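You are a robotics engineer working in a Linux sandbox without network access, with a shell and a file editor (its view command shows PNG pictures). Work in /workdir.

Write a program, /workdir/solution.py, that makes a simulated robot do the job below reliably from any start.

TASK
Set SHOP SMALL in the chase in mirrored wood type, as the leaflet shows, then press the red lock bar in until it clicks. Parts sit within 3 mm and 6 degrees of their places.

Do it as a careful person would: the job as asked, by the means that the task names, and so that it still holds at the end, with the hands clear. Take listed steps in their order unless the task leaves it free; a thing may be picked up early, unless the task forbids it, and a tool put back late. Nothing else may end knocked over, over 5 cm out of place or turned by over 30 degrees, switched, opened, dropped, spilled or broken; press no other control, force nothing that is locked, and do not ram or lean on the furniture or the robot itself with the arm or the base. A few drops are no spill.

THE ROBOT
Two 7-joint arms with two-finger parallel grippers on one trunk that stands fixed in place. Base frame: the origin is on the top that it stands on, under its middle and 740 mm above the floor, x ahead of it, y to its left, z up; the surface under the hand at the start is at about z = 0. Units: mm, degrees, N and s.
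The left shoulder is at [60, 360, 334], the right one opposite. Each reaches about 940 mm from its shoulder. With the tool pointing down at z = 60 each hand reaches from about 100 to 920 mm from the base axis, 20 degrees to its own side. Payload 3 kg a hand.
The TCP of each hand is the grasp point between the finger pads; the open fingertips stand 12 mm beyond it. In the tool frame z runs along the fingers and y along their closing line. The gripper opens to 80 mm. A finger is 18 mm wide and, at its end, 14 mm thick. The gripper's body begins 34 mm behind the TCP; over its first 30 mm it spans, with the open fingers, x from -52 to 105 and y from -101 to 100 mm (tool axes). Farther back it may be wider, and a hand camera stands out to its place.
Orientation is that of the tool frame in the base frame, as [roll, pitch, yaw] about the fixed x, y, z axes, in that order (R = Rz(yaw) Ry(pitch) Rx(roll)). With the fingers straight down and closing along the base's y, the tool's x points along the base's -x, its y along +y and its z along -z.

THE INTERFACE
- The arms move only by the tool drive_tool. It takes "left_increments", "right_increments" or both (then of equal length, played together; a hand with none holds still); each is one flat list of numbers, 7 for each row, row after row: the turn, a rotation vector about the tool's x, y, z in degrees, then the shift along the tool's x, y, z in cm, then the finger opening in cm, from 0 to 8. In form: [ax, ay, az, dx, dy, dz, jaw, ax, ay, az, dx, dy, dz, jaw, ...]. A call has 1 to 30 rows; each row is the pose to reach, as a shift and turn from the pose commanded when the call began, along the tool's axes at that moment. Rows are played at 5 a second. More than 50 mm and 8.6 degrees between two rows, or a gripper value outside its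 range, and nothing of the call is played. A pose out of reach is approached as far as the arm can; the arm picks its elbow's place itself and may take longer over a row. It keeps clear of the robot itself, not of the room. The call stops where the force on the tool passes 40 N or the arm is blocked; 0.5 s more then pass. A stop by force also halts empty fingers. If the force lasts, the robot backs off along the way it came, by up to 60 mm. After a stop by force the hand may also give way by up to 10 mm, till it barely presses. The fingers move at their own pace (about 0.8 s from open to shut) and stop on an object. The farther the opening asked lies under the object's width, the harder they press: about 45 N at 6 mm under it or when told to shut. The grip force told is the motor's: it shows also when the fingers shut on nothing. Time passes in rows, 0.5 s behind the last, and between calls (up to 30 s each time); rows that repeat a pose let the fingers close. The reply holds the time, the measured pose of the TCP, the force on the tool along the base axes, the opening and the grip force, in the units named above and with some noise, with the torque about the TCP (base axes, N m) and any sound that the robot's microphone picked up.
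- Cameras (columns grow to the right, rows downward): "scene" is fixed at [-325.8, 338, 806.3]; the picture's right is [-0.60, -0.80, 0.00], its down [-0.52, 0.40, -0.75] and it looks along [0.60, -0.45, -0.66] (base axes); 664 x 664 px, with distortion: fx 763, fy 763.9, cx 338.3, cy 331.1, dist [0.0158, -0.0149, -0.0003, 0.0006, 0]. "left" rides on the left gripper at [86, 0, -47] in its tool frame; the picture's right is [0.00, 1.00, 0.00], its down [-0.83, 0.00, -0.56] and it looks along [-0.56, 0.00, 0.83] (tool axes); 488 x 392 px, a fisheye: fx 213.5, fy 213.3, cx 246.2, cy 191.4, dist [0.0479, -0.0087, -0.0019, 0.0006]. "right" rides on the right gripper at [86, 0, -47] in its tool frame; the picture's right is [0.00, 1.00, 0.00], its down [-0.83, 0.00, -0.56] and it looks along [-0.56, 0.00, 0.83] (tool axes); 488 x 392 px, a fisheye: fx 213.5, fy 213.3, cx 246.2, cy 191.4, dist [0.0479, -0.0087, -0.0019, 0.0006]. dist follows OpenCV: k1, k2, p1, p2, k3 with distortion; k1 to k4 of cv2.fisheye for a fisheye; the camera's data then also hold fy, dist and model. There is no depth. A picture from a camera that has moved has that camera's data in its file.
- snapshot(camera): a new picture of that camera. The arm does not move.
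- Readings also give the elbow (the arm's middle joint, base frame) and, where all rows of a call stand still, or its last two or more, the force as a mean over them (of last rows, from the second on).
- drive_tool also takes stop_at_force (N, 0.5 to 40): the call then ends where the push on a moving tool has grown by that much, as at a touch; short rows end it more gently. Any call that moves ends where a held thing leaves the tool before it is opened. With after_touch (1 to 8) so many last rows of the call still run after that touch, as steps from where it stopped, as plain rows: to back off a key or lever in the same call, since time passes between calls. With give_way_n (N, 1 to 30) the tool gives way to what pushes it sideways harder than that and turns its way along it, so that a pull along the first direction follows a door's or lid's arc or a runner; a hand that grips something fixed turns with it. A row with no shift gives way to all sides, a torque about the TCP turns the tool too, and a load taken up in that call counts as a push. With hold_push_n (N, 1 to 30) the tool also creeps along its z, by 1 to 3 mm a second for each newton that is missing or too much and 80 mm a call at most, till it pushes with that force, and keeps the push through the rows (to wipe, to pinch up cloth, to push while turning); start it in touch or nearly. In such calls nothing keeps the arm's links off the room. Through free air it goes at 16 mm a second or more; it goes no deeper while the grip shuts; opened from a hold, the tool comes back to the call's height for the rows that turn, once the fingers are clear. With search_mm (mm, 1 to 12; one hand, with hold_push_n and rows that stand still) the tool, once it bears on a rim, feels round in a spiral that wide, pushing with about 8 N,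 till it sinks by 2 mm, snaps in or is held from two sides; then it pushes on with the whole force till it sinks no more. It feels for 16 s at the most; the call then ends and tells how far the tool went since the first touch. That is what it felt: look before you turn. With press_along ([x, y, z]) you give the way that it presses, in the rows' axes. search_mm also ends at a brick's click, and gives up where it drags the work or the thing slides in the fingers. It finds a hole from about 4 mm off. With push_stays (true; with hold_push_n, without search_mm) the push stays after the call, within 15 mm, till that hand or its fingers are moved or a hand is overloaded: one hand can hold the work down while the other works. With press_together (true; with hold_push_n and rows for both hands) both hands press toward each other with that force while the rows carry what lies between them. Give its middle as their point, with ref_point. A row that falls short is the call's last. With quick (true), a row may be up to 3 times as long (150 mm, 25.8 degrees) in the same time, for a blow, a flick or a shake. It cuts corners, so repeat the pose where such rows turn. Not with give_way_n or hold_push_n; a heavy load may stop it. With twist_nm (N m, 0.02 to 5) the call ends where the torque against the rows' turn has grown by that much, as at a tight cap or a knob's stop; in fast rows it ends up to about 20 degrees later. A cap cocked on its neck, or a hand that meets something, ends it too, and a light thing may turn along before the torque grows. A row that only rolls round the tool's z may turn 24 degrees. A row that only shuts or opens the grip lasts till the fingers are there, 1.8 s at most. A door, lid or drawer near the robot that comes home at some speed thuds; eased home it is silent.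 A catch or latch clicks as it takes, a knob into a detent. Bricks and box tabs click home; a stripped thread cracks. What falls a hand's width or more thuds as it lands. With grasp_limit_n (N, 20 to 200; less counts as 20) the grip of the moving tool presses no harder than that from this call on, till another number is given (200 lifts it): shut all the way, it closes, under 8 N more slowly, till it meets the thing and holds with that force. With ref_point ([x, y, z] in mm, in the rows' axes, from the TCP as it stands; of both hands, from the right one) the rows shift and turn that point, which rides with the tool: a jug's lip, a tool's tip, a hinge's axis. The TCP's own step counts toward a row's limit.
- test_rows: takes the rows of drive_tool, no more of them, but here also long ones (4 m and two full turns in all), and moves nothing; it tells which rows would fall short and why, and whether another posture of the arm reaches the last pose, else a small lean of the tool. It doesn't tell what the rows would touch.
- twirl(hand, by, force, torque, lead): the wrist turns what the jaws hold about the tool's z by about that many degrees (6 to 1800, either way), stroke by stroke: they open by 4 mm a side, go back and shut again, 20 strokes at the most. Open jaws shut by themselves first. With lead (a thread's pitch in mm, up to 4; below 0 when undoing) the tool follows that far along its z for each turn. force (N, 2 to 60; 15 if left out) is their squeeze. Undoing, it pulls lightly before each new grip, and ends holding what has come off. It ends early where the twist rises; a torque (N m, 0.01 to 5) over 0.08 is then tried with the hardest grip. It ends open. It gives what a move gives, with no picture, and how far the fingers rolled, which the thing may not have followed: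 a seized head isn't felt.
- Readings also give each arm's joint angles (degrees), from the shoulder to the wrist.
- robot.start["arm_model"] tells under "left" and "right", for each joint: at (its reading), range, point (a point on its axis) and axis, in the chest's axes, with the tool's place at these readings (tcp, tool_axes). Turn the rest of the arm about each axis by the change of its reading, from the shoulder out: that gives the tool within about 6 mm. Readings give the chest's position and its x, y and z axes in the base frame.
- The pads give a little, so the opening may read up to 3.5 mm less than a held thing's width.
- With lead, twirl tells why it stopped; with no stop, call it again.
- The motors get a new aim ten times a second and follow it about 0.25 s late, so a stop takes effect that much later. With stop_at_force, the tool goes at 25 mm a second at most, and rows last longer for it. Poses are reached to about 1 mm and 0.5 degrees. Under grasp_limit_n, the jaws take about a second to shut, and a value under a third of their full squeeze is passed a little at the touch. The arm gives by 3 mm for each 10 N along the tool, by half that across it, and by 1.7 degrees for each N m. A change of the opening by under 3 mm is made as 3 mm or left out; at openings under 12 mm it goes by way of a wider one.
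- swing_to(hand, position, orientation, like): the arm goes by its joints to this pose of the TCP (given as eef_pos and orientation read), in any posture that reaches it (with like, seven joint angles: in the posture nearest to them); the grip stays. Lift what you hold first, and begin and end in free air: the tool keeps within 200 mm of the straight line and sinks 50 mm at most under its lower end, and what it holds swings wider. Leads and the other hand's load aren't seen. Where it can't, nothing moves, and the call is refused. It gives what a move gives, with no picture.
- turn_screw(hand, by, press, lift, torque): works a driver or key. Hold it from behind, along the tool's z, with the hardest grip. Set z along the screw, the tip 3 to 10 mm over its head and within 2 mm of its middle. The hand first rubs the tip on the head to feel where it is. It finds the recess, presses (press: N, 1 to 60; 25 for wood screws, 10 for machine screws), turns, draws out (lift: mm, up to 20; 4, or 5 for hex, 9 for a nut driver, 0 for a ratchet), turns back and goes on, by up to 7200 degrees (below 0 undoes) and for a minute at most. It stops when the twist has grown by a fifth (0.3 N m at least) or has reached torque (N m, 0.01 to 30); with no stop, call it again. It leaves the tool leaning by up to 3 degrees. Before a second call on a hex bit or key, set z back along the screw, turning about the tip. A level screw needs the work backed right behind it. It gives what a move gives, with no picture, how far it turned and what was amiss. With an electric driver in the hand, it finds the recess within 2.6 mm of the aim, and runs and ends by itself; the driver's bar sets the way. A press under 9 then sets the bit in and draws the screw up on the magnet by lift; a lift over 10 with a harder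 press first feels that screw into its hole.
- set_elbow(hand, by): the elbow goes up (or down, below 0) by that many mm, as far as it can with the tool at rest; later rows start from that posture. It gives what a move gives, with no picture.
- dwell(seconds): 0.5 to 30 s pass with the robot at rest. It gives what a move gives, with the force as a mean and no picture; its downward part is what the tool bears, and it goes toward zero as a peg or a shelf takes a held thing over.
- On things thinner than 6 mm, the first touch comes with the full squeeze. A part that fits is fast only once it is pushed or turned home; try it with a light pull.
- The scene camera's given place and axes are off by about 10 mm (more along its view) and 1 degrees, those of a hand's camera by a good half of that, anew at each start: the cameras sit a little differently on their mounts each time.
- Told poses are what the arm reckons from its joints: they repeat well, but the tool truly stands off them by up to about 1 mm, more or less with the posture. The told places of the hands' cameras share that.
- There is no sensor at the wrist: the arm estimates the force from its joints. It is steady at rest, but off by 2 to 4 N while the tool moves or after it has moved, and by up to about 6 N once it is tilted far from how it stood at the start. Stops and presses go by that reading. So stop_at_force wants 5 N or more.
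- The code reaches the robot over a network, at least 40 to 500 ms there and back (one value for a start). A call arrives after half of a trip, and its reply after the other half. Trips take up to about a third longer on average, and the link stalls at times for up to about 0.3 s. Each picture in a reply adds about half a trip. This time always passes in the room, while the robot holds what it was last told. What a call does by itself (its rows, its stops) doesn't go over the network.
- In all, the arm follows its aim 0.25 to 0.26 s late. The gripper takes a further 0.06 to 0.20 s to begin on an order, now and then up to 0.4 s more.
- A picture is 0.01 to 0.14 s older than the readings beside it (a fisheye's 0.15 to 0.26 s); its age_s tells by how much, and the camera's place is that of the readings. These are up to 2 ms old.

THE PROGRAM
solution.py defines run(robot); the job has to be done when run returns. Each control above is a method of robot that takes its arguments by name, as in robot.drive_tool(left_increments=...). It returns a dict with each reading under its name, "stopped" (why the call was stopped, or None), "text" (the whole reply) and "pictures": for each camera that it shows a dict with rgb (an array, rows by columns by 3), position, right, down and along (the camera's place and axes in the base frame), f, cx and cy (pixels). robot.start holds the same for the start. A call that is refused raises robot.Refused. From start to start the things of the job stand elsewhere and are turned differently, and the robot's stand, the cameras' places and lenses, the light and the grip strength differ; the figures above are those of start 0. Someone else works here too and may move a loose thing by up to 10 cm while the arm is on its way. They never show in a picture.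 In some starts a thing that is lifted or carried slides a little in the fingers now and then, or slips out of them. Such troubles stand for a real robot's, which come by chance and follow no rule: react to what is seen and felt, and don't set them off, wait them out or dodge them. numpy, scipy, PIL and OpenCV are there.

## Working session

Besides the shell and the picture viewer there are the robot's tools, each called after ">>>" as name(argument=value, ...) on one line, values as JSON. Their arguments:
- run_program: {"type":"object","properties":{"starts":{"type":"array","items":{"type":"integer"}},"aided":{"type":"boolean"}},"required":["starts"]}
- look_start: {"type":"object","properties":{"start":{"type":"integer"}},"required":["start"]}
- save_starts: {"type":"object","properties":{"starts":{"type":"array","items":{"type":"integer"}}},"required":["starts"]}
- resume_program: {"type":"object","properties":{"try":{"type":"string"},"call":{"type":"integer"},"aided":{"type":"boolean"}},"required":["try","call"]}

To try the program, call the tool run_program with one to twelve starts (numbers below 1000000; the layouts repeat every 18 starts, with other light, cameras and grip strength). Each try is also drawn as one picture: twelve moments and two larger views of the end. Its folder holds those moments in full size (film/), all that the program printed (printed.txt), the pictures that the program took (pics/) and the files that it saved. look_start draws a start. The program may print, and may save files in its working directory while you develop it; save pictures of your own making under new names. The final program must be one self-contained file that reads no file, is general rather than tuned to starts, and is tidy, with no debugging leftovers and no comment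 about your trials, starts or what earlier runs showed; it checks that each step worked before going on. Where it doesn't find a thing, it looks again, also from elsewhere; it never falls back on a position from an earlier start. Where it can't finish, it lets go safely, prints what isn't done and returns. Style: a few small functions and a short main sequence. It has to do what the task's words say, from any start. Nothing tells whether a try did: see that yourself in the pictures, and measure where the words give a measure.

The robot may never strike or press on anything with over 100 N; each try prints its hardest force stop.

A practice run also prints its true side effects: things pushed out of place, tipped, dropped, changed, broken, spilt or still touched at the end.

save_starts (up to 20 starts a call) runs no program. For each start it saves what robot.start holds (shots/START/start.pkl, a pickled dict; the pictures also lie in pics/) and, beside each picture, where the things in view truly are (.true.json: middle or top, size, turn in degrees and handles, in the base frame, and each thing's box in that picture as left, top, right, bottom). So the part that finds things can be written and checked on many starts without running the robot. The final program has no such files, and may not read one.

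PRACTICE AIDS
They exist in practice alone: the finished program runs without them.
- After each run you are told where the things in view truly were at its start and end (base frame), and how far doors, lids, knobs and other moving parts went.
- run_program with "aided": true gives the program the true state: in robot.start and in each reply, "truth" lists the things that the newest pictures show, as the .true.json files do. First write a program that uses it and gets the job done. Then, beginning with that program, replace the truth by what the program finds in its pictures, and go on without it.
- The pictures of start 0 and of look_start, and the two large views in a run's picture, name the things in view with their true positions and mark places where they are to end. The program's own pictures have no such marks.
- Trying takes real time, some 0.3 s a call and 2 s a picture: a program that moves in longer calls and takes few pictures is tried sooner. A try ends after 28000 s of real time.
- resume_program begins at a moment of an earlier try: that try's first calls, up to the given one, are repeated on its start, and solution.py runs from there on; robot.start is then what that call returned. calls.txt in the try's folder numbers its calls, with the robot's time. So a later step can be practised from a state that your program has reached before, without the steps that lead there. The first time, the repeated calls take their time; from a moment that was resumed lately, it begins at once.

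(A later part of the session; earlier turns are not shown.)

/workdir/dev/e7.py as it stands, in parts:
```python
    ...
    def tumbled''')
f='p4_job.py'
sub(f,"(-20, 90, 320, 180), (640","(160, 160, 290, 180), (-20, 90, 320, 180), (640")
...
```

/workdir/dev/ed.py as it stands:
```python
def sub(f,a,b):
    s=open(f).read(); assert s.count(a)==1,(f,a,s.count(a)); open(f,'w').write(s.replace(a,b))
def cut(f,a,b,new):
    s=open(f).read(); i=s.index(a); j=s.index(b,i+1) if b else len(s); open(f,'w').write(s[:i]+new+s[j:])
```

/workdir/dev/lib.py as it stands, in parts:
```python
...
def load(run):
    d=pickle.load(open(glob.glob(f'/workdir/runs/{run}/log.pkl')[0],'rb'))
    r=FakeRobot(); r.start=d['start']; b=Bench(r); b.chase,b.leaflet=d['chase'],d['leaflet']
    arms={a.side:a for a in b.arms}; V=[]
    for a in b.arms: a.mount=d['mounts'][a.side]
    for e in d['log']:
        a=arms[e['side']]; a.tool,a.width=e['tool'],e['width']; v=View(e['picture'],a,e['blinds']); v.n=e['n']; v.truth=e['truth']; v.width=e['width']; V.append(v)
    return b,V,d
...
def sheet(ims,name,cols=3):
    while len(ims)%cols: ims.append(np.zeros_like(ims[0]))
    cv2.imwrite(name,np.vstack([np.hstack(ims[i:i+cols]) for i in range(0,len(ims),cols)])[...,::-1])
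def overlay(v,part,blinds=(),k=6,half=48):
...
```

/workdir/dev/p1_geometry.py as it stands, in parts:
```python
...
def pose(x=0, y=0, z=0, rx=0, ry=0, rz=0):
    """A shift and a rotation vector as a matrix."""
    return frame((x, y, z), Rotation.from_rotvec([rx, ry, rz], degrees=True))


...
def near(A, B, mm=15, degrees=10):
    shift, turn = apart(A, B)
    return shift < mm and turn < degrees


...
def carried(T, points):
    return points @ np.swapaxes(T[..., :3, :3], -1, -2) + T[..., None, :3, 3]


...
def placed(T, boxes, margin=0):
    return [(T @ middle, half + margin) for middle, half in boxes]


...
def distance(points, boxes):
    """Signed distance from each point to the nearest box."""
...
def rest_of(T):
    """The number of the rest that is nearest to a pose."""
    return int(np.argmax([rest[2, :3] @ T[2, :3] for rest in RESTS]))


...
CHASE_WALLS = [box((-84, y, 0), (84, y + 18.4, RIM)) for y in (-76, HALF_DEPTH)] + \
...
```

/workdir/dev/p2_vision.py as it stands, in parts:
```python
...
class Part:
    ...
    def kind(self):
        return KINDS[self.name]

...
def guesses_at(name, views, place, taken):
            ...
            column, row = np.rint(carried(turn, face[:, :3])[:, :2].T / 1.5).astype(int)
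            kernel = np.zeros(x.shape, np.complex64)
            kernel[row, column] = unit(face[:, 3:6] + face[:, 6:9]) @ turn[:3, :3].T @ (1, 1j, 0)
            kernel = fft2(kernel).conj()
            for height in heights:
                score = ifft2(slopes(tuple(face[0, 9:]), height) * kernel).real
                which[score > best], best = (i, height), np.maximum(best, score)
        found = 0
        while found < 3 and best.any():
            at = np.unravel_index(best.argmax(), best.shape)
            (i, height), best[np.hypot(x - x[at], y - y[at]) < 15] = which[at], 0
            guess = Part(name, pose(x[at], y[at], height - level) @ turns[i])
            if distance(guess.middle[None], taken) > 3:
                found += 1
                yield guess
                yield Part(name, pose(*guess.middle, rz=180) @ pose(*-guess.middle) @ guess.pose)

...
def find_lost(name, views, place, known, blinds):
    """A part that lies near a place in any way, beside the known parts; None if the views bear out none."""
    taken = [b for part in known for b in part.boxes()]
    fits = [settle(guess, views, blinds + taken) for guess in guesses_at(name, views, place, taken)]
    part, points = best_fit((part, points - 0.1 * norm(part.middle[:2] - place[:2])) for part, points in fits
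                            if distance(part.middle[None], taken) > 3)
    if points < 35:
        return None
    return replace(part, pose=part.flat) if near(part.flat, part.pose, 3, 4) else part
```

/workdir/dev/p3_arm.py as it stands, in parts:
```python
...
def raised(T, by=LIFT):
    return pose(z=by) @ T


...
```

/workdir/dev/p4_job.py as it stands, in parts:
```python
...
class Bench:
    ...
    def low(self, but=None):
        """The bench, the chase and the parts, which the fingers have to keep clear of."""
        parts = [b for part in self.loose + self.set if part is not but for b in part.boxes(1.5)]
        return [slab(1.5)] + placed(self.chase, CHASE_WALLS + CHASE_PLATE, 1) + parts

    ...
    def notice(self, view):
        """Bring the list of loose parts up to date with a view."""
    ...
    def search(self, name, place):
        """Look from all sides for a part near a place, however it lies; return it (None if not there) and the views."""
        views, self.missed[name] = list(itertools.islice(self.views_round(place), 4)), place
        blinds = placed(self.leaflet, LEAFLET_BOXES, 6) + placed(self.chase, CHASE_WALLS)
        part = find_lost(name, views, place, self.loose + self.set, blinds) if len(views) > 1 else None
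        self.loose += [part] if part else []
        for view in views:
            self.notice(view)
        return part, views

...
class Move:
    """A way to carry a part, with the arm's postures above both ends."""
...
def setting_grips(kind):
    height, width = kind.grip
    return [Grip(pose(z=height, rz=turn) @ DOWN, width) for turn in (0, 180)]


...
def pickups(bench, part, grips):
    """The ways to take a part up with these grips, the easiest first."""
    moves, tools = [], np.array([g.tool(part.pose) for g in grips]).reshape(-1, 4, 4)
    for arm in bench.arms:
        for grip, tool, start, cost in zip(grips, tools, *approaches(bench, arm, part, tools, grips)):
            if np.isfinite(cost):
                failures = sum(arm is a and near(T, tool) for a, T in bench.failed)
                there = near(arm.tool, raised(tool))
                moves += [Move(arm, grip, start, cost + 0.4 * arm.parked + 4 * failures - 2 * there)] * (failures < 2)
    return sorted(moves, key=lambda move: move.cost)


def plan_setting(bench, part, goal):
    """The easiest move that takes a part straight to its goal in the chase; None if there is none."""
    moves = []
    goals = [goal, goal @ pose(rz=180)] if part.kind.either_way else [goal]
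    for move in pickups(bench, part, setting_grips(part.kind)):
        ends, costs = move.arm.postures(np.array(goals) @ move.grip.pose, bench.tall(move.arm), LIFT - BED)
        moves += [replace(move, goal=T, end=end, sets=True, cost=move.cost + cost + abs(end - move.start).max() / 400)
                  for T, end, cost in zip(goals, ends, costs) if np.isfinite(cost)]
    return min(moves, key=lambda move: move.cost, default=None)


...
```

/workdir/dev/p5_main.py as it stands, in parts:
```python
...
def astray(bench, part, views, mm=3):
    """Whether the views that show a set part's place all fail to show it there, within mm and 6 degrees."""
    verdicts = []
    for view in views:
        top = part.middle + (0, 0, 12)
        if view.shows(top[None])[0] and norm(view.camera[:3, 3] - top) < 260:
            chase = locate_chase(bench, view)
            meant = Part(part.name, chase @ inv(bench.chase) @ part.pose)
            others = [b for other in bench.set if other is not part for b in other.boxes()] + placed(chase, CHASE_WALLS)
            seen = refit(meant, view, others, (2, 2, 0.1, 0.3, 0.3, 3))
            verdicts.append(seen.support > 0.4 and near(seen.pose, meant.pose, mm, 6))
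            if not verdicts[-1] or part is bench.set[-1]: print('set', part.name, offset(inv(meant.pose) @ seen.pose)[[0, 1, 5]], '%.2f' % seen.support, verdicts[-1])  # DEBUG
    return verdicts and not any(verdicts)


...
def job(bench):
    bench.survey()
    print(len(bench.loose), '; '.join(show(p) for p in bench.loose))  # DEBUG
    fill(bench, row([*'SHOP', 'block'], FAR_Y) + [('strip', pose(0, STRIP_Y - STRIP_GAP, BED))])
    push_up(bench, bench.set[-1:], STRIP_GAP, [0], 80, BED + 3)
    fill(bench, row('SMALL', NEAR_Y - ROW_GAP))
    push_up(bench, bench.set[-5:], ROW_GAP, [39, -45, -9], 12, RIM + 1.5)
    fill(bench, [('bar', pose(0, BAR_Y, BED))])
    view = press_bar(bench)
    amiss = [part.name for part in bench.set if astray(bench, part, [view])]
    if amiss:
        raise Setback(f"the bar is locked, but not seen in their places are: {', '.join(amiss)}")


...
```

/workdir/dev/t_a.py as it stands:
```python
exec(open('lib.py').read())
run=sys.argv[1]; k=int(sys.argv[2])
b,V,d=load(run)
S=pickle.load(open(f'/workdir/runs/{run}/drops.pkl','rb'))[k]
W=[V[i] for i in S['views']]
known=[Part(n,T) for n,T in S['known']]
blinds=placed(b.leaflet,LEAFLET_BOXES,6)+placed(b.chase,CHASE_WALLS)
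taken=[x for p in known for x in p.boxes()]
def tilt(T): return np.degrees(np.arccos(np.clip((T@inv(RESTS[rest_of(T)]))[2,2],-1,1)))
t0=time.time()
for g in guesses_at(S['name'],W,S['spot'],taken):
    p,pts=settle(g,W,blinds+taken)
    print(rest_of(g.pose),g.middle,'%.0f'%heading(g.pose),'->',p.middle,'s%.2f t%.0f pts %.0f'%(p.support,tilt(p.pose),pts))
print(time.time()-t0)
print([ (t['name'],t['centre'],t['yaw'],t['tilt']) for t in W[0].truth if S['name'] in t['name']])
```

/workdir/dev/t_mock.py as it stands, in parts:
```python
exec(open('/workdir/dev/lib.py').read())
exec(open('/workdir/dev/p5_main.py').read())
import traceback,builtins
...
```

```bash
cd /workdir/dev; sed -i 's/while found < 3 and/while found < NG and/' p2_vision.py; sed -i 's/^run=sys.argv/NG=12; run=sys.argv/' t_a.py; python t_a.py 028_start14 0 | awk 'NR%2==1' | grep "^[03]"
```

```text
0 [267.8 -29.4  34. ] 90 -> [268.  -27.9  29.1] s0.38 t13 pts -0
0 [267.8 -53.4  34. ] 90 -> [268.  -48.6  29. ] s0.40 t13 pts -0
0 [285.8 -36.9  37. ] 90 -> [286.  -36.7  39.7] s0.21 t14 pts -0
0 [285.8 -53.4  37. ] 90 -> [285.6 -53.5  39.3] s0.22 t14 pts -0
0 [285.8 -12.9  37. ] 90 -> [285.   -9.1  38.5] s0.19 t14 pts -0
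0 [285.8 -68.4  37. ] 90 -> [285.  -73.3  38.7] s0.19 t14 pts -0
0 [267.8 -68.4  34. ] 90 -> [267.9 -73.1  28.7] s0.38 t12 pts -0
0 [267.8 -12.9  34. ] 90 -> [268.  -10.7  29.3] s0.32 t13 pts -0
0 [239.3  12.6  16. ] 165 -> [237.3  13.2  17. ] s0.44 t22 pts 0
0 [258.8 -41.4  10. ] 90 -> [260.2 -44.8   7.5] s0.48 t6 pts -0
0 [284.3 -83.4  25. ] 90 -> [285.9 -83.4  22.1] s0.30 t2 pts -0
0 [285.8   2.1  37. ] 90 -> [284.6   5.6  37.6] s0.16 t13 pts -0
3 [263.3 -32.4  10. ] 90 -> [264.1 -31.8   9.6] s0.44 t12 pts -0
3 [261.8 -69.9  10. ] -90 -> [262.2 -72.1   8.8] s0.46 t17 pts -0
3 [263.3 -47.4  10. ] 90 -> [263.5 -48.2   8.9] s0.36 t8 pts -0
3 [263.3 -84.9  10. ] 90 -> [263.3 -87.    9.1] s0.27 t13 pts -0
3 [263.3 -12.9  10. ] 90 -> [263.5 -11.8   7.7] s0.34 t4 pts -0
3 [243.8  12.6  13. ] 165 -> [237.8  14.3  17.4] s0.65 t13 pts 158
3 [228.8  15.6  13. ] -15 -> [237.5  13.1  17.2] s0.70 t15 pts 157
3 [258.8   9.6  16. ] 165 -> [254.   10.8  20.5] s0.47 t12 pts 0
3 [263.3 -99.9  10. ] 90 -> [264.1 -98.    9.7] s0.35 t12 pts -0
3 [213.8  20.1  13. ] 165 -> [216.6  18.7  13.4] s0.58 t17 pts 0
3 [198.8  21.6  10. ] -15 -> [196.4  22.    9. ] s0.53 t16 pts -0
3 [278.3 -51.9  28. ] 90 -> [280.  -51.3  29.2] s0.35 t2 pts -0
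```

```bash
cd /workdir/dev; sed -i 's/while found < NG and/while found < kind.size.max() \/ 14 and/' p2_vision.py; grep -h "take bar.*SET" ../runs/02*/dbg.txt | cut -c1-120 | tail -8; cat > t_b.py <<'E'
exec(open('lib.py').read())
ims=[]
for run in ['028_start4','028_start16','028_start8']:
    b,V,d=load(run)
    txt=open(f'/workdir/runs/{run}/dbg.txt').read()
    import re
    n0=int(re.findall(r'#(\d+) take strip.*SET',txt)[-1])
    W=[v for v in V if v.n>n0]
    part=Part('strip',b.chase@pose(0,10.6,6))
    for v in (W[3],V[-1]):
        ims.append(overlay(v,part,placed(b.chase,CHASE_WALLS),k=2,half=110))
sheet(ims,'/tmp/a.png',3)
E
python t_b.py
```

```text
#382 take bar(322.3,169.9,18.7 y-135.4 r237 s0.84) right -1.6 lean 4 0 0 SET
#392 take bar(212.1,111.8,18.8 y-45.2 r206 s0.95) right -1.1 lean 4 0 0 SET
#472 take bar(182.1,126.8,18.3 y45.1 r194 s0.99) right -1.6 lean 1 0 0 SET
#385 take bar(173.5,125.5,18.2 y45.0 r207 s0.94) right -1.7 lean 1 0 0 SET w12
#382 take bar(183.6,129.8,18.1 y-45.2 r171 s1.00) right -1.6 lean 1 0 0 SET w12
#357 take bar(320.6,237.2,18.2 y44.9 r160 s1.00) right -1.8 lean 1 0 0 SET w12
#428 take bar(302.1,187.4,18.1 y44.9 r178 s1.00) right -1.7 lean 0 0 0 SET w12
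#488 take bar(211.5,106.4,18.1 y44.5 r190 s0.99) right -1.0 lean 0 0 0 SET w12
```

View /tmp/a.png

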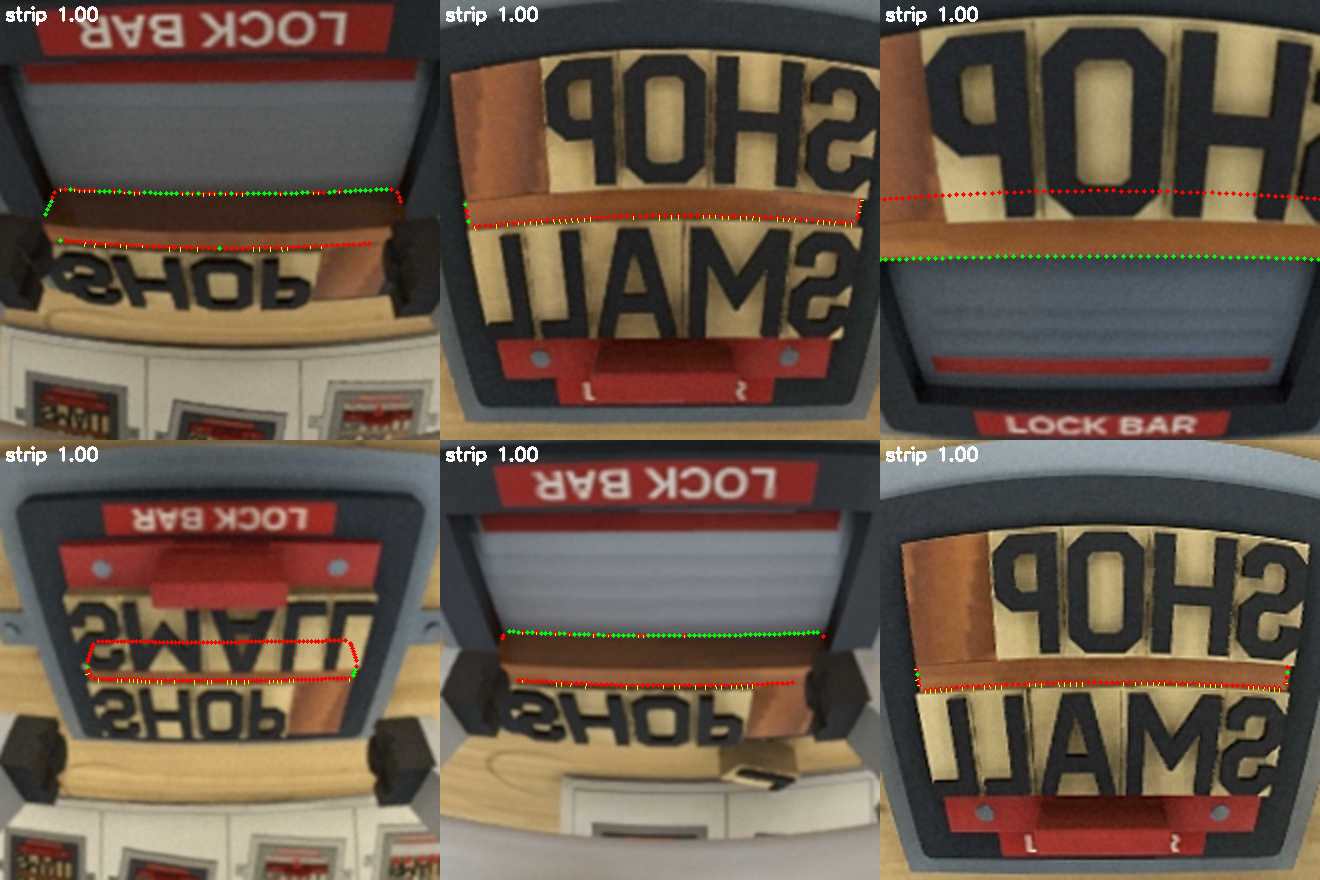

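```bash
cd /workdir/dev; cat > /tmp/e.py <<'E'
exec(open('ed.py').read())
sub('p4_job.py',"""            if np.isfinite(cost):
                failures = sum(arm is a and near(T, tool) for a, T in bench.failed)
                there = near(arm.tool, raised(tool))
                moves += [Move(arm, grip, start, cost + 0.4 * arm.parked + 4 * failures - 2 * there)] * (failures < 2)
""","""            failures = np.isfinite(cost) and sum(arm is a and near(T, tool) for a, T in bench.failed)
            if np.isfinite(cost) and failures < 2:
                there = near(arm.tool, raised(tool))
                moves.append(Move(arm, grip, start, cost + 0.4 * arm.parked + 4 * failures - 2 * there))
""")
sub('p2_vision.py',"""    if points < 35:
        return None
    return replace(part, pose=part.flat) if near(part.flat, part.pose, 3, 4) else part
""","""    return part if points > 35 else None
""")
sub('p4_job.py',"""        self.loose += [part] if part else []
""","""        if part:
            propped = distance(carried(part.flat, part.kind.skin), self.low()[1:] + blinds).min() < 4
            if near(part.flat, part.pose, *((3, 4) if propped else (6, 15))):
                part.pose, part.doubt = part.flat, 300 * (rest_of(part.pose) == 0)
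            self.loose.append(part)
""")
sub('p4_job.py',"""    for move in pickups(bench, part, setting_grips(part.kind)):
""","""    for move in pickups(bench, part, setting_grips(part.kind)) if part.pose[2, 2] > 0.996 else ():
""")
sub('p5_main.py',"seen.support > 0.4 and","seen.support > 0.3 and")
sub('p5_main.py',"if astray(bench, part, [view])]\n    if amiss","if part.name != 'strip' and astray(bench, part, [view])]    # the rows hide it\n    if amiss")
E
python /tmp/e.py; grep -n "search(" p5_main.py p4_job.py
```

```text
p5_main.py:14:            bench.search(name, part.middle)
p5_main.py:77:        bench.search(laid.name, laid.middle)
p5_main.py:148:    return bench.search(part.name, arm.tool[:3, 3])[1]
p5_main.py:191:            found, views = bench.search(part.name, part.middle)
p4_job.py:126:    def search(self, name, place):
p4_job.py:144:            yield self.search(name, last)
p4_job.py:149:            yield self.search(name, place)
```

```bash
cd /workdir/dev; cat > /tmp/e.py <<'E'
exec(open('ed.py').read())
cut('p4_job.py',"        if part:\n            propped","        return part, views","""        self.loose += [part] if part else []
        for view in views:
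            self.notice(view)
        if part:
            propped = distance(carried(part.flat, part.kind.skin), self.low(but=part)[1:] + blinds).min() < 4
            if near(part.flat, part.pose, *((3, 4) if propped else (6, 15))):
                part.pose, part.doubt = part.flat, 300 * (rest_of(part.pose) == 0)
""")
E
python /tmp/e.py; sed -n 124,140p p4_job.py; ./mk.sh p1_geometry.py p2_vision.py p3_arm.py p4_job.py p5_main.py dbg.py x_job.py
```

```text
            yield from itertools.islice((view for arm in arms for view in self.views(arm, tools)), 1)

    def search(self, name, place):
        """Look from all sides for a part near a place, however it lies; return it (None if not there) and the views."""
        views, self.missed[name] = list(itertools.islice(self.views_round(place), 4)), place
        blinds = placed(self.leaflet, LEAFLET_BOXES, 6) + placed(self.chase, CHASE_WALLS)
        part = find_lost(name, views, place, self.loose + self.set, blinds) if len(views) > 1 else None
        self.loose += [part] if part else []
        for view in views:
            self.notice(view)
        if part:
            propped = distance(carried(part.flat, part.kind.skin), self.low(but=part)[1:] + blinds).min() < 4
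            if near(part.flat, part.pose, *((3, 4) if propped else (6, 15))):
                part.pose, part.doubt = part.flat, 300 * (rest_of(part.pose) == 0)
        return part, views

    def looks(self, name):
built
```

>>> run_program(starts=[10,15,2,12,7,11,14,0,1,3,9,13], aided=true)

```text
start 10: the program ran to its end; ended at 788 s after 445 calls; force stops 0; side effects: none; picture: runs/029_start10/film.png
truly, at the start (base frame, mm): type letter s middle [350.0, 199.0, 12.0], turned -142.0 degrees; type letter h middle [458.0, 127.0, 12.0], turned 35.0 degrees; type letter o middle [226.0, 234.0, 12.0], turned 71.0 degrees; type letter p middle [507.0, -114.0, 12.0], turned -172.0 degrees; type letter s middle [250.0, -78.0, 12.0], turned 66.0 degrees; type letter m middle [461.0, 380.0, 12.0], turned 101.0 degrees; type letter a middle [185.0, -41.0, 12.0], turned 155.0 degrees; spacing block middle [408.0, -164.0, 9.0], turned 94.0 degrees; spacing strip middle [390.0, -275.0, 9.0], turned 138.0 degrees; lock bar middle [278.0, 24.0, 11.0], turned 90.0 degrees; type setting leaflet middle [645.0, -1.0, 133.0], turned -90.0 degrees
truly, at the end (base frame, mm): type letter s middle [364.0, -54.0, 18.0], turned -90.0 degrees; type letter h middle [417.0, -28.0, 18.0], turned 90.0 degrees; type letter o middle [417.0, -1.0, 18.0], turned 90.0 degrees; type letter p middle [417.0, 24.0, 18.0], turned -90.0 degrees; type letter s middle [417.0, -54.0, 18.0], turned 90.0 degrees; type letter m middle [364.0, -24.0, 18.0], turned -90.0 degrees; type letter a middle [364.0, 9.0, 18.0], turned -90.0 degrees; type letter l middle [365.0, 56.0, 18.0], turned -90.0 degrees; type letter l middle [364.0, 36.0, 18.0], turned -90.0 degrees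; spacing block middle [416.0, 50.0, 15.0], turned 90.0 degrees; spacing strip middle [390.0, 0.0, 15.0], turned -90.0 degrees; lock bar middle [333.0, 0.0, 24.0], turned -90.0 degrees; type setting leaflet middle [645.0, -1.0, 133.0], turned -90.0 degrees
DONE
cpu 74 searches 1 chase [380.2  -0.7   0. ] -90.1

start 15: the program ran to its end; ended at 1074 s after 616 calls; force stops 0; side effects: none; picture: runs/029_start15/film.png
truly, at the start (base frame, mm): type letter s middle [187.0, 204.0, 12.0], turned -117.0 degrees; type letter h middle [313.0, 45.0, 12.0], turned 9.0 degrees; type letter o middle [181.0, 104.0, 12.0], turned -44.0 degrees; type letter p middle [395.0, -315.0, 12.0], turned 163.0 degrees; type letter m middle [175.0, -139.0, 12.0], turned -178.0 degrees; type letter a middle [177.0, -248.0, 12.0], turned -75.0 degrees; type letter l middle [153.0, -50.0, 12.0], turned 39.0 degrees; type letter l middle [216.0, -17.0, 12.0], turned 119.0 degrees; spacing block middle [239.0, -278.0, 9.0], turned 23.0 degrees; spacing strip middle [374.0, -392.0, 9.0], turned 168.0 degrees; lock bar middle [151.0, -482.0, 10.0], turned 8.0 degrees; type setting leaflet middle [583.0, -168.0, 133.0], turned -91.0 degrees
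truly, at the end (base frame, mm): type letter s middle [367.0, -204.0, 18.0], turned -90.0 degrees; type letter h middle [367.0, -178.0, 18.0], turned -90.0 degrees; type letter o middle [367.0, -151.0, 18.0], turned -90.0 degrees; type letter p middle [367.0, -126.0, 18.0], turned -90.0 degrees; type letter s middle [314.0, -204.0, 18.0], turned -90.0 degrees; type letter m middle [314.0, -174.0, 18.0], turned -90.0 degrees; type letter a middle [314.0, -141.0, 18.0], turned -90.0 degrees; type letter l middle [314.0, -94.0, 18.0], turned -90.0 degrees; type letter l middle [314.0, -115.0, 18.0], turned -90.0 degrees; spacing block middle [366.0, -100.0, 15.0], turned -90.0 degrees; spacing strip middle [340.0, -150.0, 15.0], turned -90.0 degrees; lock bar middle [283.0, -150.0, 24.0], turned -90.0 degrees; type setting leaflet middle [583.0, -168.0, 133.0], turned -91.0 degrees
DONE
cpu 87 searches 3 chase [ 330. -150.    0.] -90.3

start 2: the program ran to its end; ended at 799 s after 452 calls; force stops 1, the hardest at 40 N; side effects: none; picture: runs/029_start2/film.png
truly, at the start (base frame, mm): type letter s middle [489.0, 232.0, 12.0], turned -3.0 degrees; type letter h middle [161.0, 194.0, 12.0], turned 102.0 degrees; type letter o middle [213.0, 325.0, 12.0], turned 37.0 degrees; type letter p middle [233.0, 30.0, 12.0], turned 144.0 degrees; type letter s middle [427.0, 234.0, 12.0], turned 167.0 degrees; type letter m middle [468.0, 137.0, 12.0], turned -161.0 degrees; type letter a middle [509.0, 11.0, 12.0], turned 171.0 degrees; type letter l middle [416.0, 59.0, 12.0], turned 177.0 degrees; type letter l middle [225.0, 109.0, 12.0], turned -141.0 degrees; spacing block middle [478.0, -252.0, 9.0], turned -154.0 degrees; type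 setting leaflet middle [650.0, -51.0, 133.0], turned -91.0 degrees
truly, at the end (base frame, mm): type letter s middle [364.0, -154.0, 18.0], turned -90.0 degrees; type letter h middle [417.0, -128.0, 18.0], turned -90.0 degrees; type letter o middle [417.0, -101.0, 18.0], turned -90.0 degrees; type letter p middle [417.0, -76.0, 18.0], turned -90.0 degrees; type letter s middle [417.0, -154.0, 18.0], turned 90.0 degrees; type letter m middle [364.0, -124.0, 18.0], turned -90.0 degrees; type letter a middle [364.0, -91.0, 18.0], turned -90.0 degrees; type letter l middle [364.0, -65.0, 18.0], turned -90.0 degrees; type letter l middle [364.0, -45.0, 18.0], turned -90.0 degrees; spacing block middle [417.0, -50.0, 15.0], turned 90.0 degrees; spacing strip middle [390.0, -100.0, 15.0], turned 90.0 degrees; lock bar middle [333.0, -100.0, 24.0], turned 90.0 degrees; type setting leaflet middle [650.0, -51.0, 133.0], turned -91.0 degrees
DONE
cpu 63 searches 2 chase [379.7 -99.8   0. ] -90.1

start 12: the program ran to its end; ended at 785 s after 406 calls; force stops 0; side effects: none; picture: runs/029_start12/film.png
truly, at the start (base frame, mm): type letter s middle [313.0, 362.0, 12.0], turned 98.0 degrees; type letter h middle [180.0, 179.0, 12.0], turned 90.0 degrees; type letter o middle [319.0, 271.0, 12.0], turned -144.0 degrees; type letter p middle [464.0, 336.0, 12.0], turned 162.0 degrees; type letter s middle [503.0, -43.0, 12.0], turned -176.0 degrees; type letter m middle [412.0, 434.0, 12.0], turned 172.0 degrees; type letter a middle [256.0, 149.0, 12.0], turned -63.0 degrees; type letter l middle [250.0, -41.0, 12.0], turned 176.0 degrees; spacing block middle [241.0, -354.0, 9.0], turned -92.0 degrees; spacing strip middle [433.0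, -340.0, 9.0], turned -128.0 degrees; lock bar middle [218.0, -208.0, 10.0], turned 60.0 degrees; type setting leaflet middle [637.0, 12.0, 133.0], turned -87.0 degrees
truly, at the end (base frame, mm): type letter s middle [364.0, -54.0, 18.0], turned 90.0 degrees; type letter h middle [416.0, -28.0, 18.0], turned 90.0 degrees; type letter o middle [417.0, -1.0, 18.0], turned -90.0 degrees; type letter p middle [417.0, 24.0, 18.0], turned -90.0 degrees; type letter s middle [416.0, -54.0, 18.0], turned 90.0 degrees; type letter m middle [364.0, -24.0, 18.0], turned -90.0 degrees; type letter a middle [365.0, 10.0, 18.0], turned -90.0 degrees; type letter l middle [365.0, 56.0, 18.0], turned -90.0 degrees; type letter l middle [365.0, 35.0, 18.0], turned -90.0 degrees; spacing block middle [417.0, 50.0, 15.0], turned -90.0 degrees; spacing strip middle [391.0, 0.0, 15.0], turned -90.0 degrees; lock bar middle [333.0, 0.0, 24.0], turned -90.0 degrees; type setting leaflet middle [637.0, 12.0, 133.0], turned -87.0 degrees
DONE
cpu 48 searches 0 chase [379.4  -1.    0. ] -90.4

start 7: the program ran to its end; ended at 1109 s after 562 calls; force stops 0; side effects: none; picture: runs/029_start7/film.png
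truly, at the start (base frame, mm): type letter s middle [421.0, 323.0, 12.0], turned 109.0 degrees; type letter h middle [279.0, 340.0, 12.0], turned -67.0 degrees; type letter o middle [461.0, 220.0, 12.0], turned -104.0 degrees; type letter s middle [491.0, 11.0, 12.0], turned -161.0 degrees; type letter m middle [584.0, 316.0, 12.0], turned 52.0 degrees; type letter a middle [184.0, 263.0, 12.0], turned 134.0 degrees; type letter l middle [530.0, 373.0, 12.0], turned -3.0 degrees; type letter l middle [340.0, 232.0, 12.0], turned 9.0 degrees; spacing block middle [474.0, -342.0, 9.0], turned -126.0 degrees; spacing strip middle [421.0, -236.0, 9.0], turned -106.0 degrees; lock bar middle [207.0, -94.0, 10.0], turned 95.0 degrees; type setting leaflet middle [646.0, 21.0, 133.0], turned -87.0 degrees
truly, at the end (base frame, mm): type letter s middle [364.0, -54.0, 18.0], turned 90.0 degrees; type letter h middle [416.0, -28.0, 18.0], turned 90.0 degrees; type letter o middle [416.0, -1.0, 18.0], turned -90.0 degrees; type letter p middle [417.0, 24.0, 18.0], turned -90.0 degrees; type letter s middle [416.0, -54.0, 18.0], turned 90.0 degrees; type letter m middle [364.0, -24.0, 18.0], turned -90.0 degrees; type letter a middle [364.0, 9.0, 18.0], turned -90.0 degrees; type letter l middle [364.0, 55.0, 18.0], turned -90.0 degrees; type letter l middle [364.0, 35.0, 18.0], turned -90.0 degrees; spacing block middle [417.0, 51.0, 15.0], turned -90.0 degrees; spacing strip middle [390.0, 0.0, 15.0], turned -90.0 degrees; lock bar middle [333.0, 0.0, 24.0], turned -90.0 degrees; type setting leaflet middle [646.0, 21.0, 133.0], turned -87.0 degrees
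FAILED Setback('the bar is locked, but not seen in their places are: block')
cpu 130 searches 8 chase [379.6   0.1   0. ] -89.9

start 11: the program ran to its end; ended at 1393 s after 721 calls; force stops 0; side effects: none; picture: runs/029_start11/film.png
truly, at the start (base frame, mm): type letter s middle [111.0, -208.0, 12.0], turned -126.0 degrees; type letter h middle [-79.0, -186.0, 12.0], turned 173.0 degrees; type letter o middle [312.0, -36.0, 12.0], turned -47.0 degrees; type letter p middle [166.0, 158.0, 12.0], turned 63.0 degrees; type letter s middle [224.0, -21.0, 12.0], turned 30.0 degrees; type letter m middle [24.0, -96.0, 12.0], turned 36.0 degrees; type letter a middle [132.0, 15.0, 12.0], turned -7.0 degrees; type letter l middle [118.0, -73.0, 12.0], turned 142.0 degrees; type letter l middle [20.0, 191.0, 12.0], turned -130.0 degrees; spacing block middle [428.0, -173.0, 9.0], turned 9.0 degrees; spacing strip middle [244.0, -332.0, 9.0], turned -43.0 degrees; lock bar middle [305.0, -471.0, 10.0], turned -126.0 degrees; type setting leaflet middle [452.0, 28.0, 133.0], turned -45.0 degrees
truly, at the end (base frame, mm): type letter s middle [282.0, -218.0, 18.0], turned -45.0 degrees; type letter h middle [314.0, -149.0, 18.0], turned 135.0 degrees; type letter o middle [295.0, -130.0, 18.0], turned -45.0 degrees; type letter p middle [278.0, -113.0, 18.0], turned -45.0 degrees; type letter s middle [333.0, -168.0, 18.0], turned -45.0 degrees; type letter m middle [262.0, -197.0, 18.0], turned -45.0 degrees; type letter a middle [239.0, -173.0, 18.0], turned -45.0 degrees; type letter l middle [220.0, -155.0, 18.0], turned -45.0 degrees; type letter l middle [20.0, 191.0, 12.0], turned -130.0 degrees; spacing block middle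 [260.0, -95.0, 15.0], turned -45.0 degrees; spacing strip middle [276.0, -148.0, 15.0], turned 135.0 degrees; lock bar middle [305.0, -471.0, 10.0], turned -126.0 degrees; type setting leaflet middle [452.0, 28.0, 133.0], turned -45.0 degrees
FAILED Setback('there is no way to grip the L')
cpu 314 searches 9 chase [ 268.6 -156.1    0. ] -45.3

start 14: the program ran to its end; ended at 898 s after 523 calls; force stops 0; side effects: none; picture: runs/029_start14/film.png
truly, at the start (base frame, mm): type letter s middle [316.0, 242.0, 12.0], turned -97.0 degrees; type letter h middle [209.0, -15.0, 12.0], turned 10.0 degrees; type letter p middle [341.0, 134.0, 12.0], turned -172.0 degrees; type letter s middle [269.0, 357.0, 12.0], turned -157.0 degrees; type letter m middle [411.0, 174.0, 12.0], turned 135.0 degrees; type letter a middle [411.0, 89.0, 12.0], turned 16.0 degrees; type letter l middle [397.0, 354.0, 12.0], turned -22.0 degrees; spacing block middle [411.0, -197.0, 9.0], turned 121.0 degrees; lock bar middle [234.0, -305.0, 10.0], turned 10.0 degrees; type setting leaflet middle [595.0, -27.0, 133.0], turned -90.0 degrees
truly, at the end (base frame, mm): type letter s middle [367.0, -104.0, 18.0], turned -90.0 degrees; type letter h middle [367.0, -78.0, 18.0], turned -90.0 degrees; type letter o middle [367.0, -51.0, 18.0], turned -90.0 degrees; type letter p middle [367.0, -26.0, 18.0], turned -90.0 degrees; type letter s middle [314.0, -104.0, 18.0], turned 90.0 degrees; type letter m middle [314.0, -74.0, 18.0], turned -90.0 degrees; type letter a middle [315.0, -41.0, 18.0], turned -90.0 degrees; type letter l middle [314.0, -15.0, 18.0], turned -90.0 degrees; type letter l middle [314.0, 5.0, 18.0], turned -90.0 degrees; spacing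 block middle [367.0, 0.0, 15.0], turned 90.0 degrees; spacing strip middle [341.0, -50.0, 15.0], turned 90.0 degrees; lock bar middle [283.0, -50.0, 24.0], turned -90.0 degrees; type setting leaflet middle [595.0, -27.0, 133.0], turned -90.0 degrees
DONE
cpu 84 searches 2 chase [329.9 -50.6   0. ] -90.1

start 0: the program ran to its end; ended at 744 s after 427 calls; force stops 0; side effects: none; picture: runs/029_start0/film.png
truly, at the start (base frame, mm): type letter s middle [154.0, 72.0, 12.0], turned -139.0 degrees; type letter h middle [566.0, 221.0, 12.0], turned -111.0 degrees; type letter o middle [283.0, 16.0, 12.0], turned -52.0 degrees; type letter p middle [397.0, 154.0, 12.0], turned -87.0 degrees; type letter s middle [404.0, 13.0, 12.0], turned 56.0 degrees; type letter m middle [562.0, 155.0, 12.0], turned 139.0 degrees; type letter a middle [236.0, -219.0, 12.0], turned -84.0 degrees; type letter l middle [136.0, 157.0, 12.0], turned 152.0 degrees; type letter l middle [320.0, 227.0, 12.0], turned -82.0 degrees; spacing block middle [300.0, -401.0, 9.0], turned -155.0 degrees; spacing strip middle [256.0, -299.0, 9.0], turned -171.0 degrees; lock bar middle [577.0, -453.0, 10.0], turned 119.0 degrees; type setting leaflet middle [605.0, -124.0, 133.0], turned -81.0 degrees
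truly, at the end (base frame, mm): type letter s middle [365.0, -204.0, 18.0], turned 90.0 degrees; type letter h middle [417.0, -178.0, 18.0], turned -90.0 degrees; type letter o middle [417.0, -151.0, 18.0], turned -90.0 degrees; type letter p middle [417.0, -126.0, 18.0], turned -90.0 degrees; type letter s middle [417.0, -204.0, 18.0], turned 90.0 degrees; type letter m middle [365.0, -174.0, 18.0], turned -90.0 degrees; type letter a middle [365.0, -140.0, 18.0], turned -90.0 degrees; type letter l middle [364.0, -94.0, 18.0], turned -90.0 degrees; type letter l middle [364.0, -114.0, 18.0], turned -90.0 degrees; spacing block middle [416.0, -100.0, 15.0], turned 90.0 degrees; spacing strip middle [391.0, -151.0, 15.0], turned -90.0 degrees; lock bar middle [333.0, -150.0, 24.0], turned 90.0 degrees; type setting leaflet middle [605.0, -124.0, 133.0], turned -81.0 degrees
DONE
cpu 51 searches 0 chase [ 380.3 -149.9    0. ] -90.1

start 1: the program ran to its end; ended at 726 s after 432 calls; force stops 0; side effects: none; picture: runs/029_start1/film.png
truly, at the start (base frame, mm): type letter s middle [246.0, 0.0, 12.0], turned -5.0 degrees; type letter h middle [303.0, 168.0, 12.0], turned -132.0 degrees; type letter o middle [373.0, 242.0, 12.0], turned 105.0 degrees; type letter p middle [460.0, 165.0, 12.0], turned 60.0 degrees; type letter s middle [596.0, 150.0, 12.0], turned -56.0 degrees; type letter m middle [456.0, 33.0, 12.0], turned -105.0 degrees; type letter a middle [230.0, 126.0, 12.0], turned -9.0 degrees; type letter l middle [393.0, 117.0, 12.0], turned 95.0 degrees; type letter l middle [336.0, 66.0, 12.0], turned 145.0 degrees; spacing block middle [236.0, -285.0, 9.0], turned 15.0 degrees; spacing strip middle [285.0, -476.0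, 9.0], turned -98.0 degrees; lock bar middle [181.0, -154.0, 10.0], turned 46.0 degrees; type setting leaflet middle [633.0, -114.0, 133.0], turned -86.0 degrees
truly, at the end (base frame, mm): type letter s middle [417.0, -154.0, 18.0], turned -90.0 degrees; type letter h middle [417.0, -128.0, 18.0], turned -90.0 degrees; type letter o middle [417.0, -101.0, 18.0], turned 90.0 degrees; type letter p middle [417.0, -76.0, 18.0], turned -90.0 degrees; type letter s middle [364.0, -154.0, 18.0], turned -90.0 degrees; type letter m middle [364.0, -124.0, 18.0], turned -90.0 degrees; type letter a middle [364.0, -90.0, 18.0], turned -90.0 degrees; type letter l middle [364.0, -44.0, 18.0], turned -90.0 degrees; type letter l middle [364.0, -64.0, 18.0], turned -90.0 degrees; spacing block middle [416.0, -50.0, 15.0], turned 90.0 degrees; spacing strip middle [390.0, -99.0, 15.0], turned -90.0 degrees; lock bar middle [333.0, -100.0, 24.0], turned -90.0 degrees; type setting leaflet middle [633.0, -114.0, 133.0], turned -86.0 degrees
DONE
cpu 55 searches 1 chase [379.2 -99.2   0. ] -89.9

start 3: the program ran to its end; ended at 820 s after 457 calls; force stops 0; side effects: none; picture: runs/029_start3/film.png
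truly, at the start (base frame, mm): type letter s middle [514.0, 273.0, 12.0], turned 50.0 degrees; type letter h middle [426.0, 333.0, 12.0], turned -21.0 degrees; type letter o middle [233.0, 119.0, 12.0], turned 73.0 degrees; type letter p middle [398.0, 412.0, 12.0], turned -52.0 degrees; type letter s middle [280.0, 316.0, 12.0], turned -180.0 degrees; type letter m middle [424.0, 228.0, 12.0], turned 159.0 degrees; type letter a middle [197.0, -70.0, 12.0], turned 30.0 degrees; type letter l middle [259.0, 245.0, 12.0], turned -173.0 degrees; type letter l middle [343.0, 157.0, 12.0], turned -178.0 degrees; spacing block middle [478.0, -306.0, 9.0], turned -125.0 degrees; spacing strip middle [395.0, -265.0, 9.0], turned -84.0 degrees; lock bar middle [167.0, -191.0, 10.0], turned -50.0 degrees; type setting leaflet middle [615.0, -8.0, 133.0], turned -89.0 degrees
truly, at the end (base frame, mm): type letter s middle [416.0, -54.0, 18.0], turned 90.0 degrees; type letter h middle [417.0, -28.0, 18.0], turned -90.0 degrees; type letter o middle [416.0, -1.0, 18.0], turned 90.0 degrees; type letter p middle [417.0, 24.0, 18.0], turned -90.0 degrees; type letter s middle [364.0, -54.0, 18.0], turned 90.0 degrees; type letter m middle [364.0, -24.0, 18.0], turned -90.0 degrees; type letter a middle [364.0, 10.0, 18.0], turned -90.0 degrees; type letter l middle [364.0, 56.0, 18.0], turned -90.0 degrees; type letter l middle [364.0, 36.0, 18.0], turned -90.0 degrees; spacing block middle [417.0, 50.0, 15.0], turned -90.0 degrees; spacing strip middle [390.0, -1.0, 15.0], turned -90.0 degrees; lock bar middle [333.0, 0.0, 24.0], turned 90.0 degrees; type setting leaflet middle [615.0, -8.0, 133.0], turned -89.0 degrees
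DONE
cpu 75 searches 1 chase [379.5  -0.9   0. ] -90.2

start 9: the program ran to its end; ended at 926 s after 452 calls; force stops 1, the hardest at 40 N; side effects: none; picture: runs/029_start9/film.png
truly, at the start (base frame, mm): type letter s middle [223.0, 225.0, 12.0], turned 41.0 degrees; type letter h middle [342.0, 140.0, 12.0], turned -112.0 degrees; type letter o middle [192.0, 315.0, 12.0], turned 133.0 degrees; type letter p middle [420.0, 183.0, 12.0], turned 133.0 degrees; type letter s middle [138.0, 78.0, 12.0], turned -16.0 degrees; type letter m middle [571.0, 209.0, 12.0], turned -103.0 degrees; type letter a middle [294.0, 366.0, 12.0], turned 157.0 degrees; type letter l middle [260.0, 92.0, 12.0], turned 46.0 degrees; type letter l middle [381.0, 333.0, 12.0], turned 109.0 degrees; spacing block middle [278.0, -236.0, 9.0], turned 2.0 degrees; spacing strip middle [432.0, -143.0, 9.0], turned 89.0 degrees; lock bar middle [191.0, -183.0, 10.0], turned -116.0 degrees; type setting leaflet middle [601.0, -48.0, 133.0], turned -89.0 degrees
truly, at the end (base frame, mm): type letter s middle [314.0, -104.0, 18.0], turned 90.0 degrees; type letter h middle [367.0, -78.0, 18.0], turned -90.0 degrees; type letter o middle [367.0, -51.0, 18.0], turned 90.0 degrees; type letter p middle [367.0, -26.0, 18.0], turned -90.0 degrees; type letter s middle [367.0, -104.0, 18.0], turned -90.0 degrees; type letter m middle [314.0, -74.0, 18.0], turned -90.0 degrees; type letter a middle [314.0, -41.0, 18.0], turned -90.0 degrees; type letter l middle [314.0, -14.0, 18.0], turned -90.0 degrees; type letter l middle [314.0, 6.0, 18.0], turned -90.0 degrees; spacing block middle [367.0, 0.0, 15.0], turned 90.0 degrees; spacing strip middle [341.0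, -51.0, 15.0], turned 90.0 degrees; lock bar middle [283.0, -50.0, 24.0], turned -90.0 degrees; type setting leaflet middle [601.0, -48.0, 133.0], turned -89.0 degrees
DONE
cpu 67 searches 0 chase [330.6 -50.2   0. ] -90.0

start 13: the program ran to its end; ended at 950 s after 487 calls; force stops 0; side effects: none; picture: runs/029_start13/film.png
truly, at the start (base frame, mm): type letter s middle [353.0, 89.0, 12.0], turned 123.0 degrees; type letter h middle [341.0, 207.0, 12.0], turned -8.0 degrees; type letter o middle [447.0, -70.0, 12.0], turned -75.0 degrees; type letter p middle [279.0, 60.0, 12.0], turned -118.0 degrees; type letter s middle [507.0, 324.0, 12.0], turned -79.0 degrees; type letter m middle [160.0, -174.0, 12.0], turned 6.0 degrees; type letter a middle [137.0, -30.0, 12.0], turned -112.0 degrees; type letter l middle [465.0, 151.0, 12.0], turned -14.0 degrees; type letter l middle [270.0, 152.0, 12.0], turned 50.0 degrees; spacing block middle [281.0, -285.0, 9.0], turned 117.0 degrees; spacing strip middle [407.0, -355.0, 9.0], turned 166.0 degrees; lock bar middle [229.0, -348.0, 10.0], turned 5.0 degrees; type setting leaflet middle [589.0, -100.0, 133.0], turned -90.0 degrees
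truly, at the end (base frame, mm): type letter s middle [367.0, -154.0, 18.0], turned 90.0 degrees; type letter h middle [367.0, -128.0, 18.0], turned -90.0 degrees; type letter o middle [367.0, -101.0, 18.0], turned -90.0 degrees; type letter p middle [367.0, -76.0, 18.0], turned -90.0 degrees; type letter s middle [314.0, -154.0, 18.0], turned -90.0 degrees; type letter m middle [314.0, -124.0, 18.0], turned -90.0 degrees; type letter a middle [314.0, -91.0, 18.0], turned -90.0 degrees; type letter l middle [314.0, -44.0, 18.0], turned -90.0 degrees; type letter l middle [314.0, -64.0, 18.0], turned -90.0 degrees; spacing block middle [366.0, -50.0, 15.0], turned 90.0 degrees; spacing strip middle [340.0, -101.0, 15.0], turned 90.0 degrees; lock bar middle [283.0, -100.0, 24.0], turned -90.0 degrees; type setting leaflet middle [589.0, -100.0, 133.0], turned -90.0 degrees
DONE
cpu 83 searches 3 chase [ 330.1 -100.2    0. ] -90.3
```

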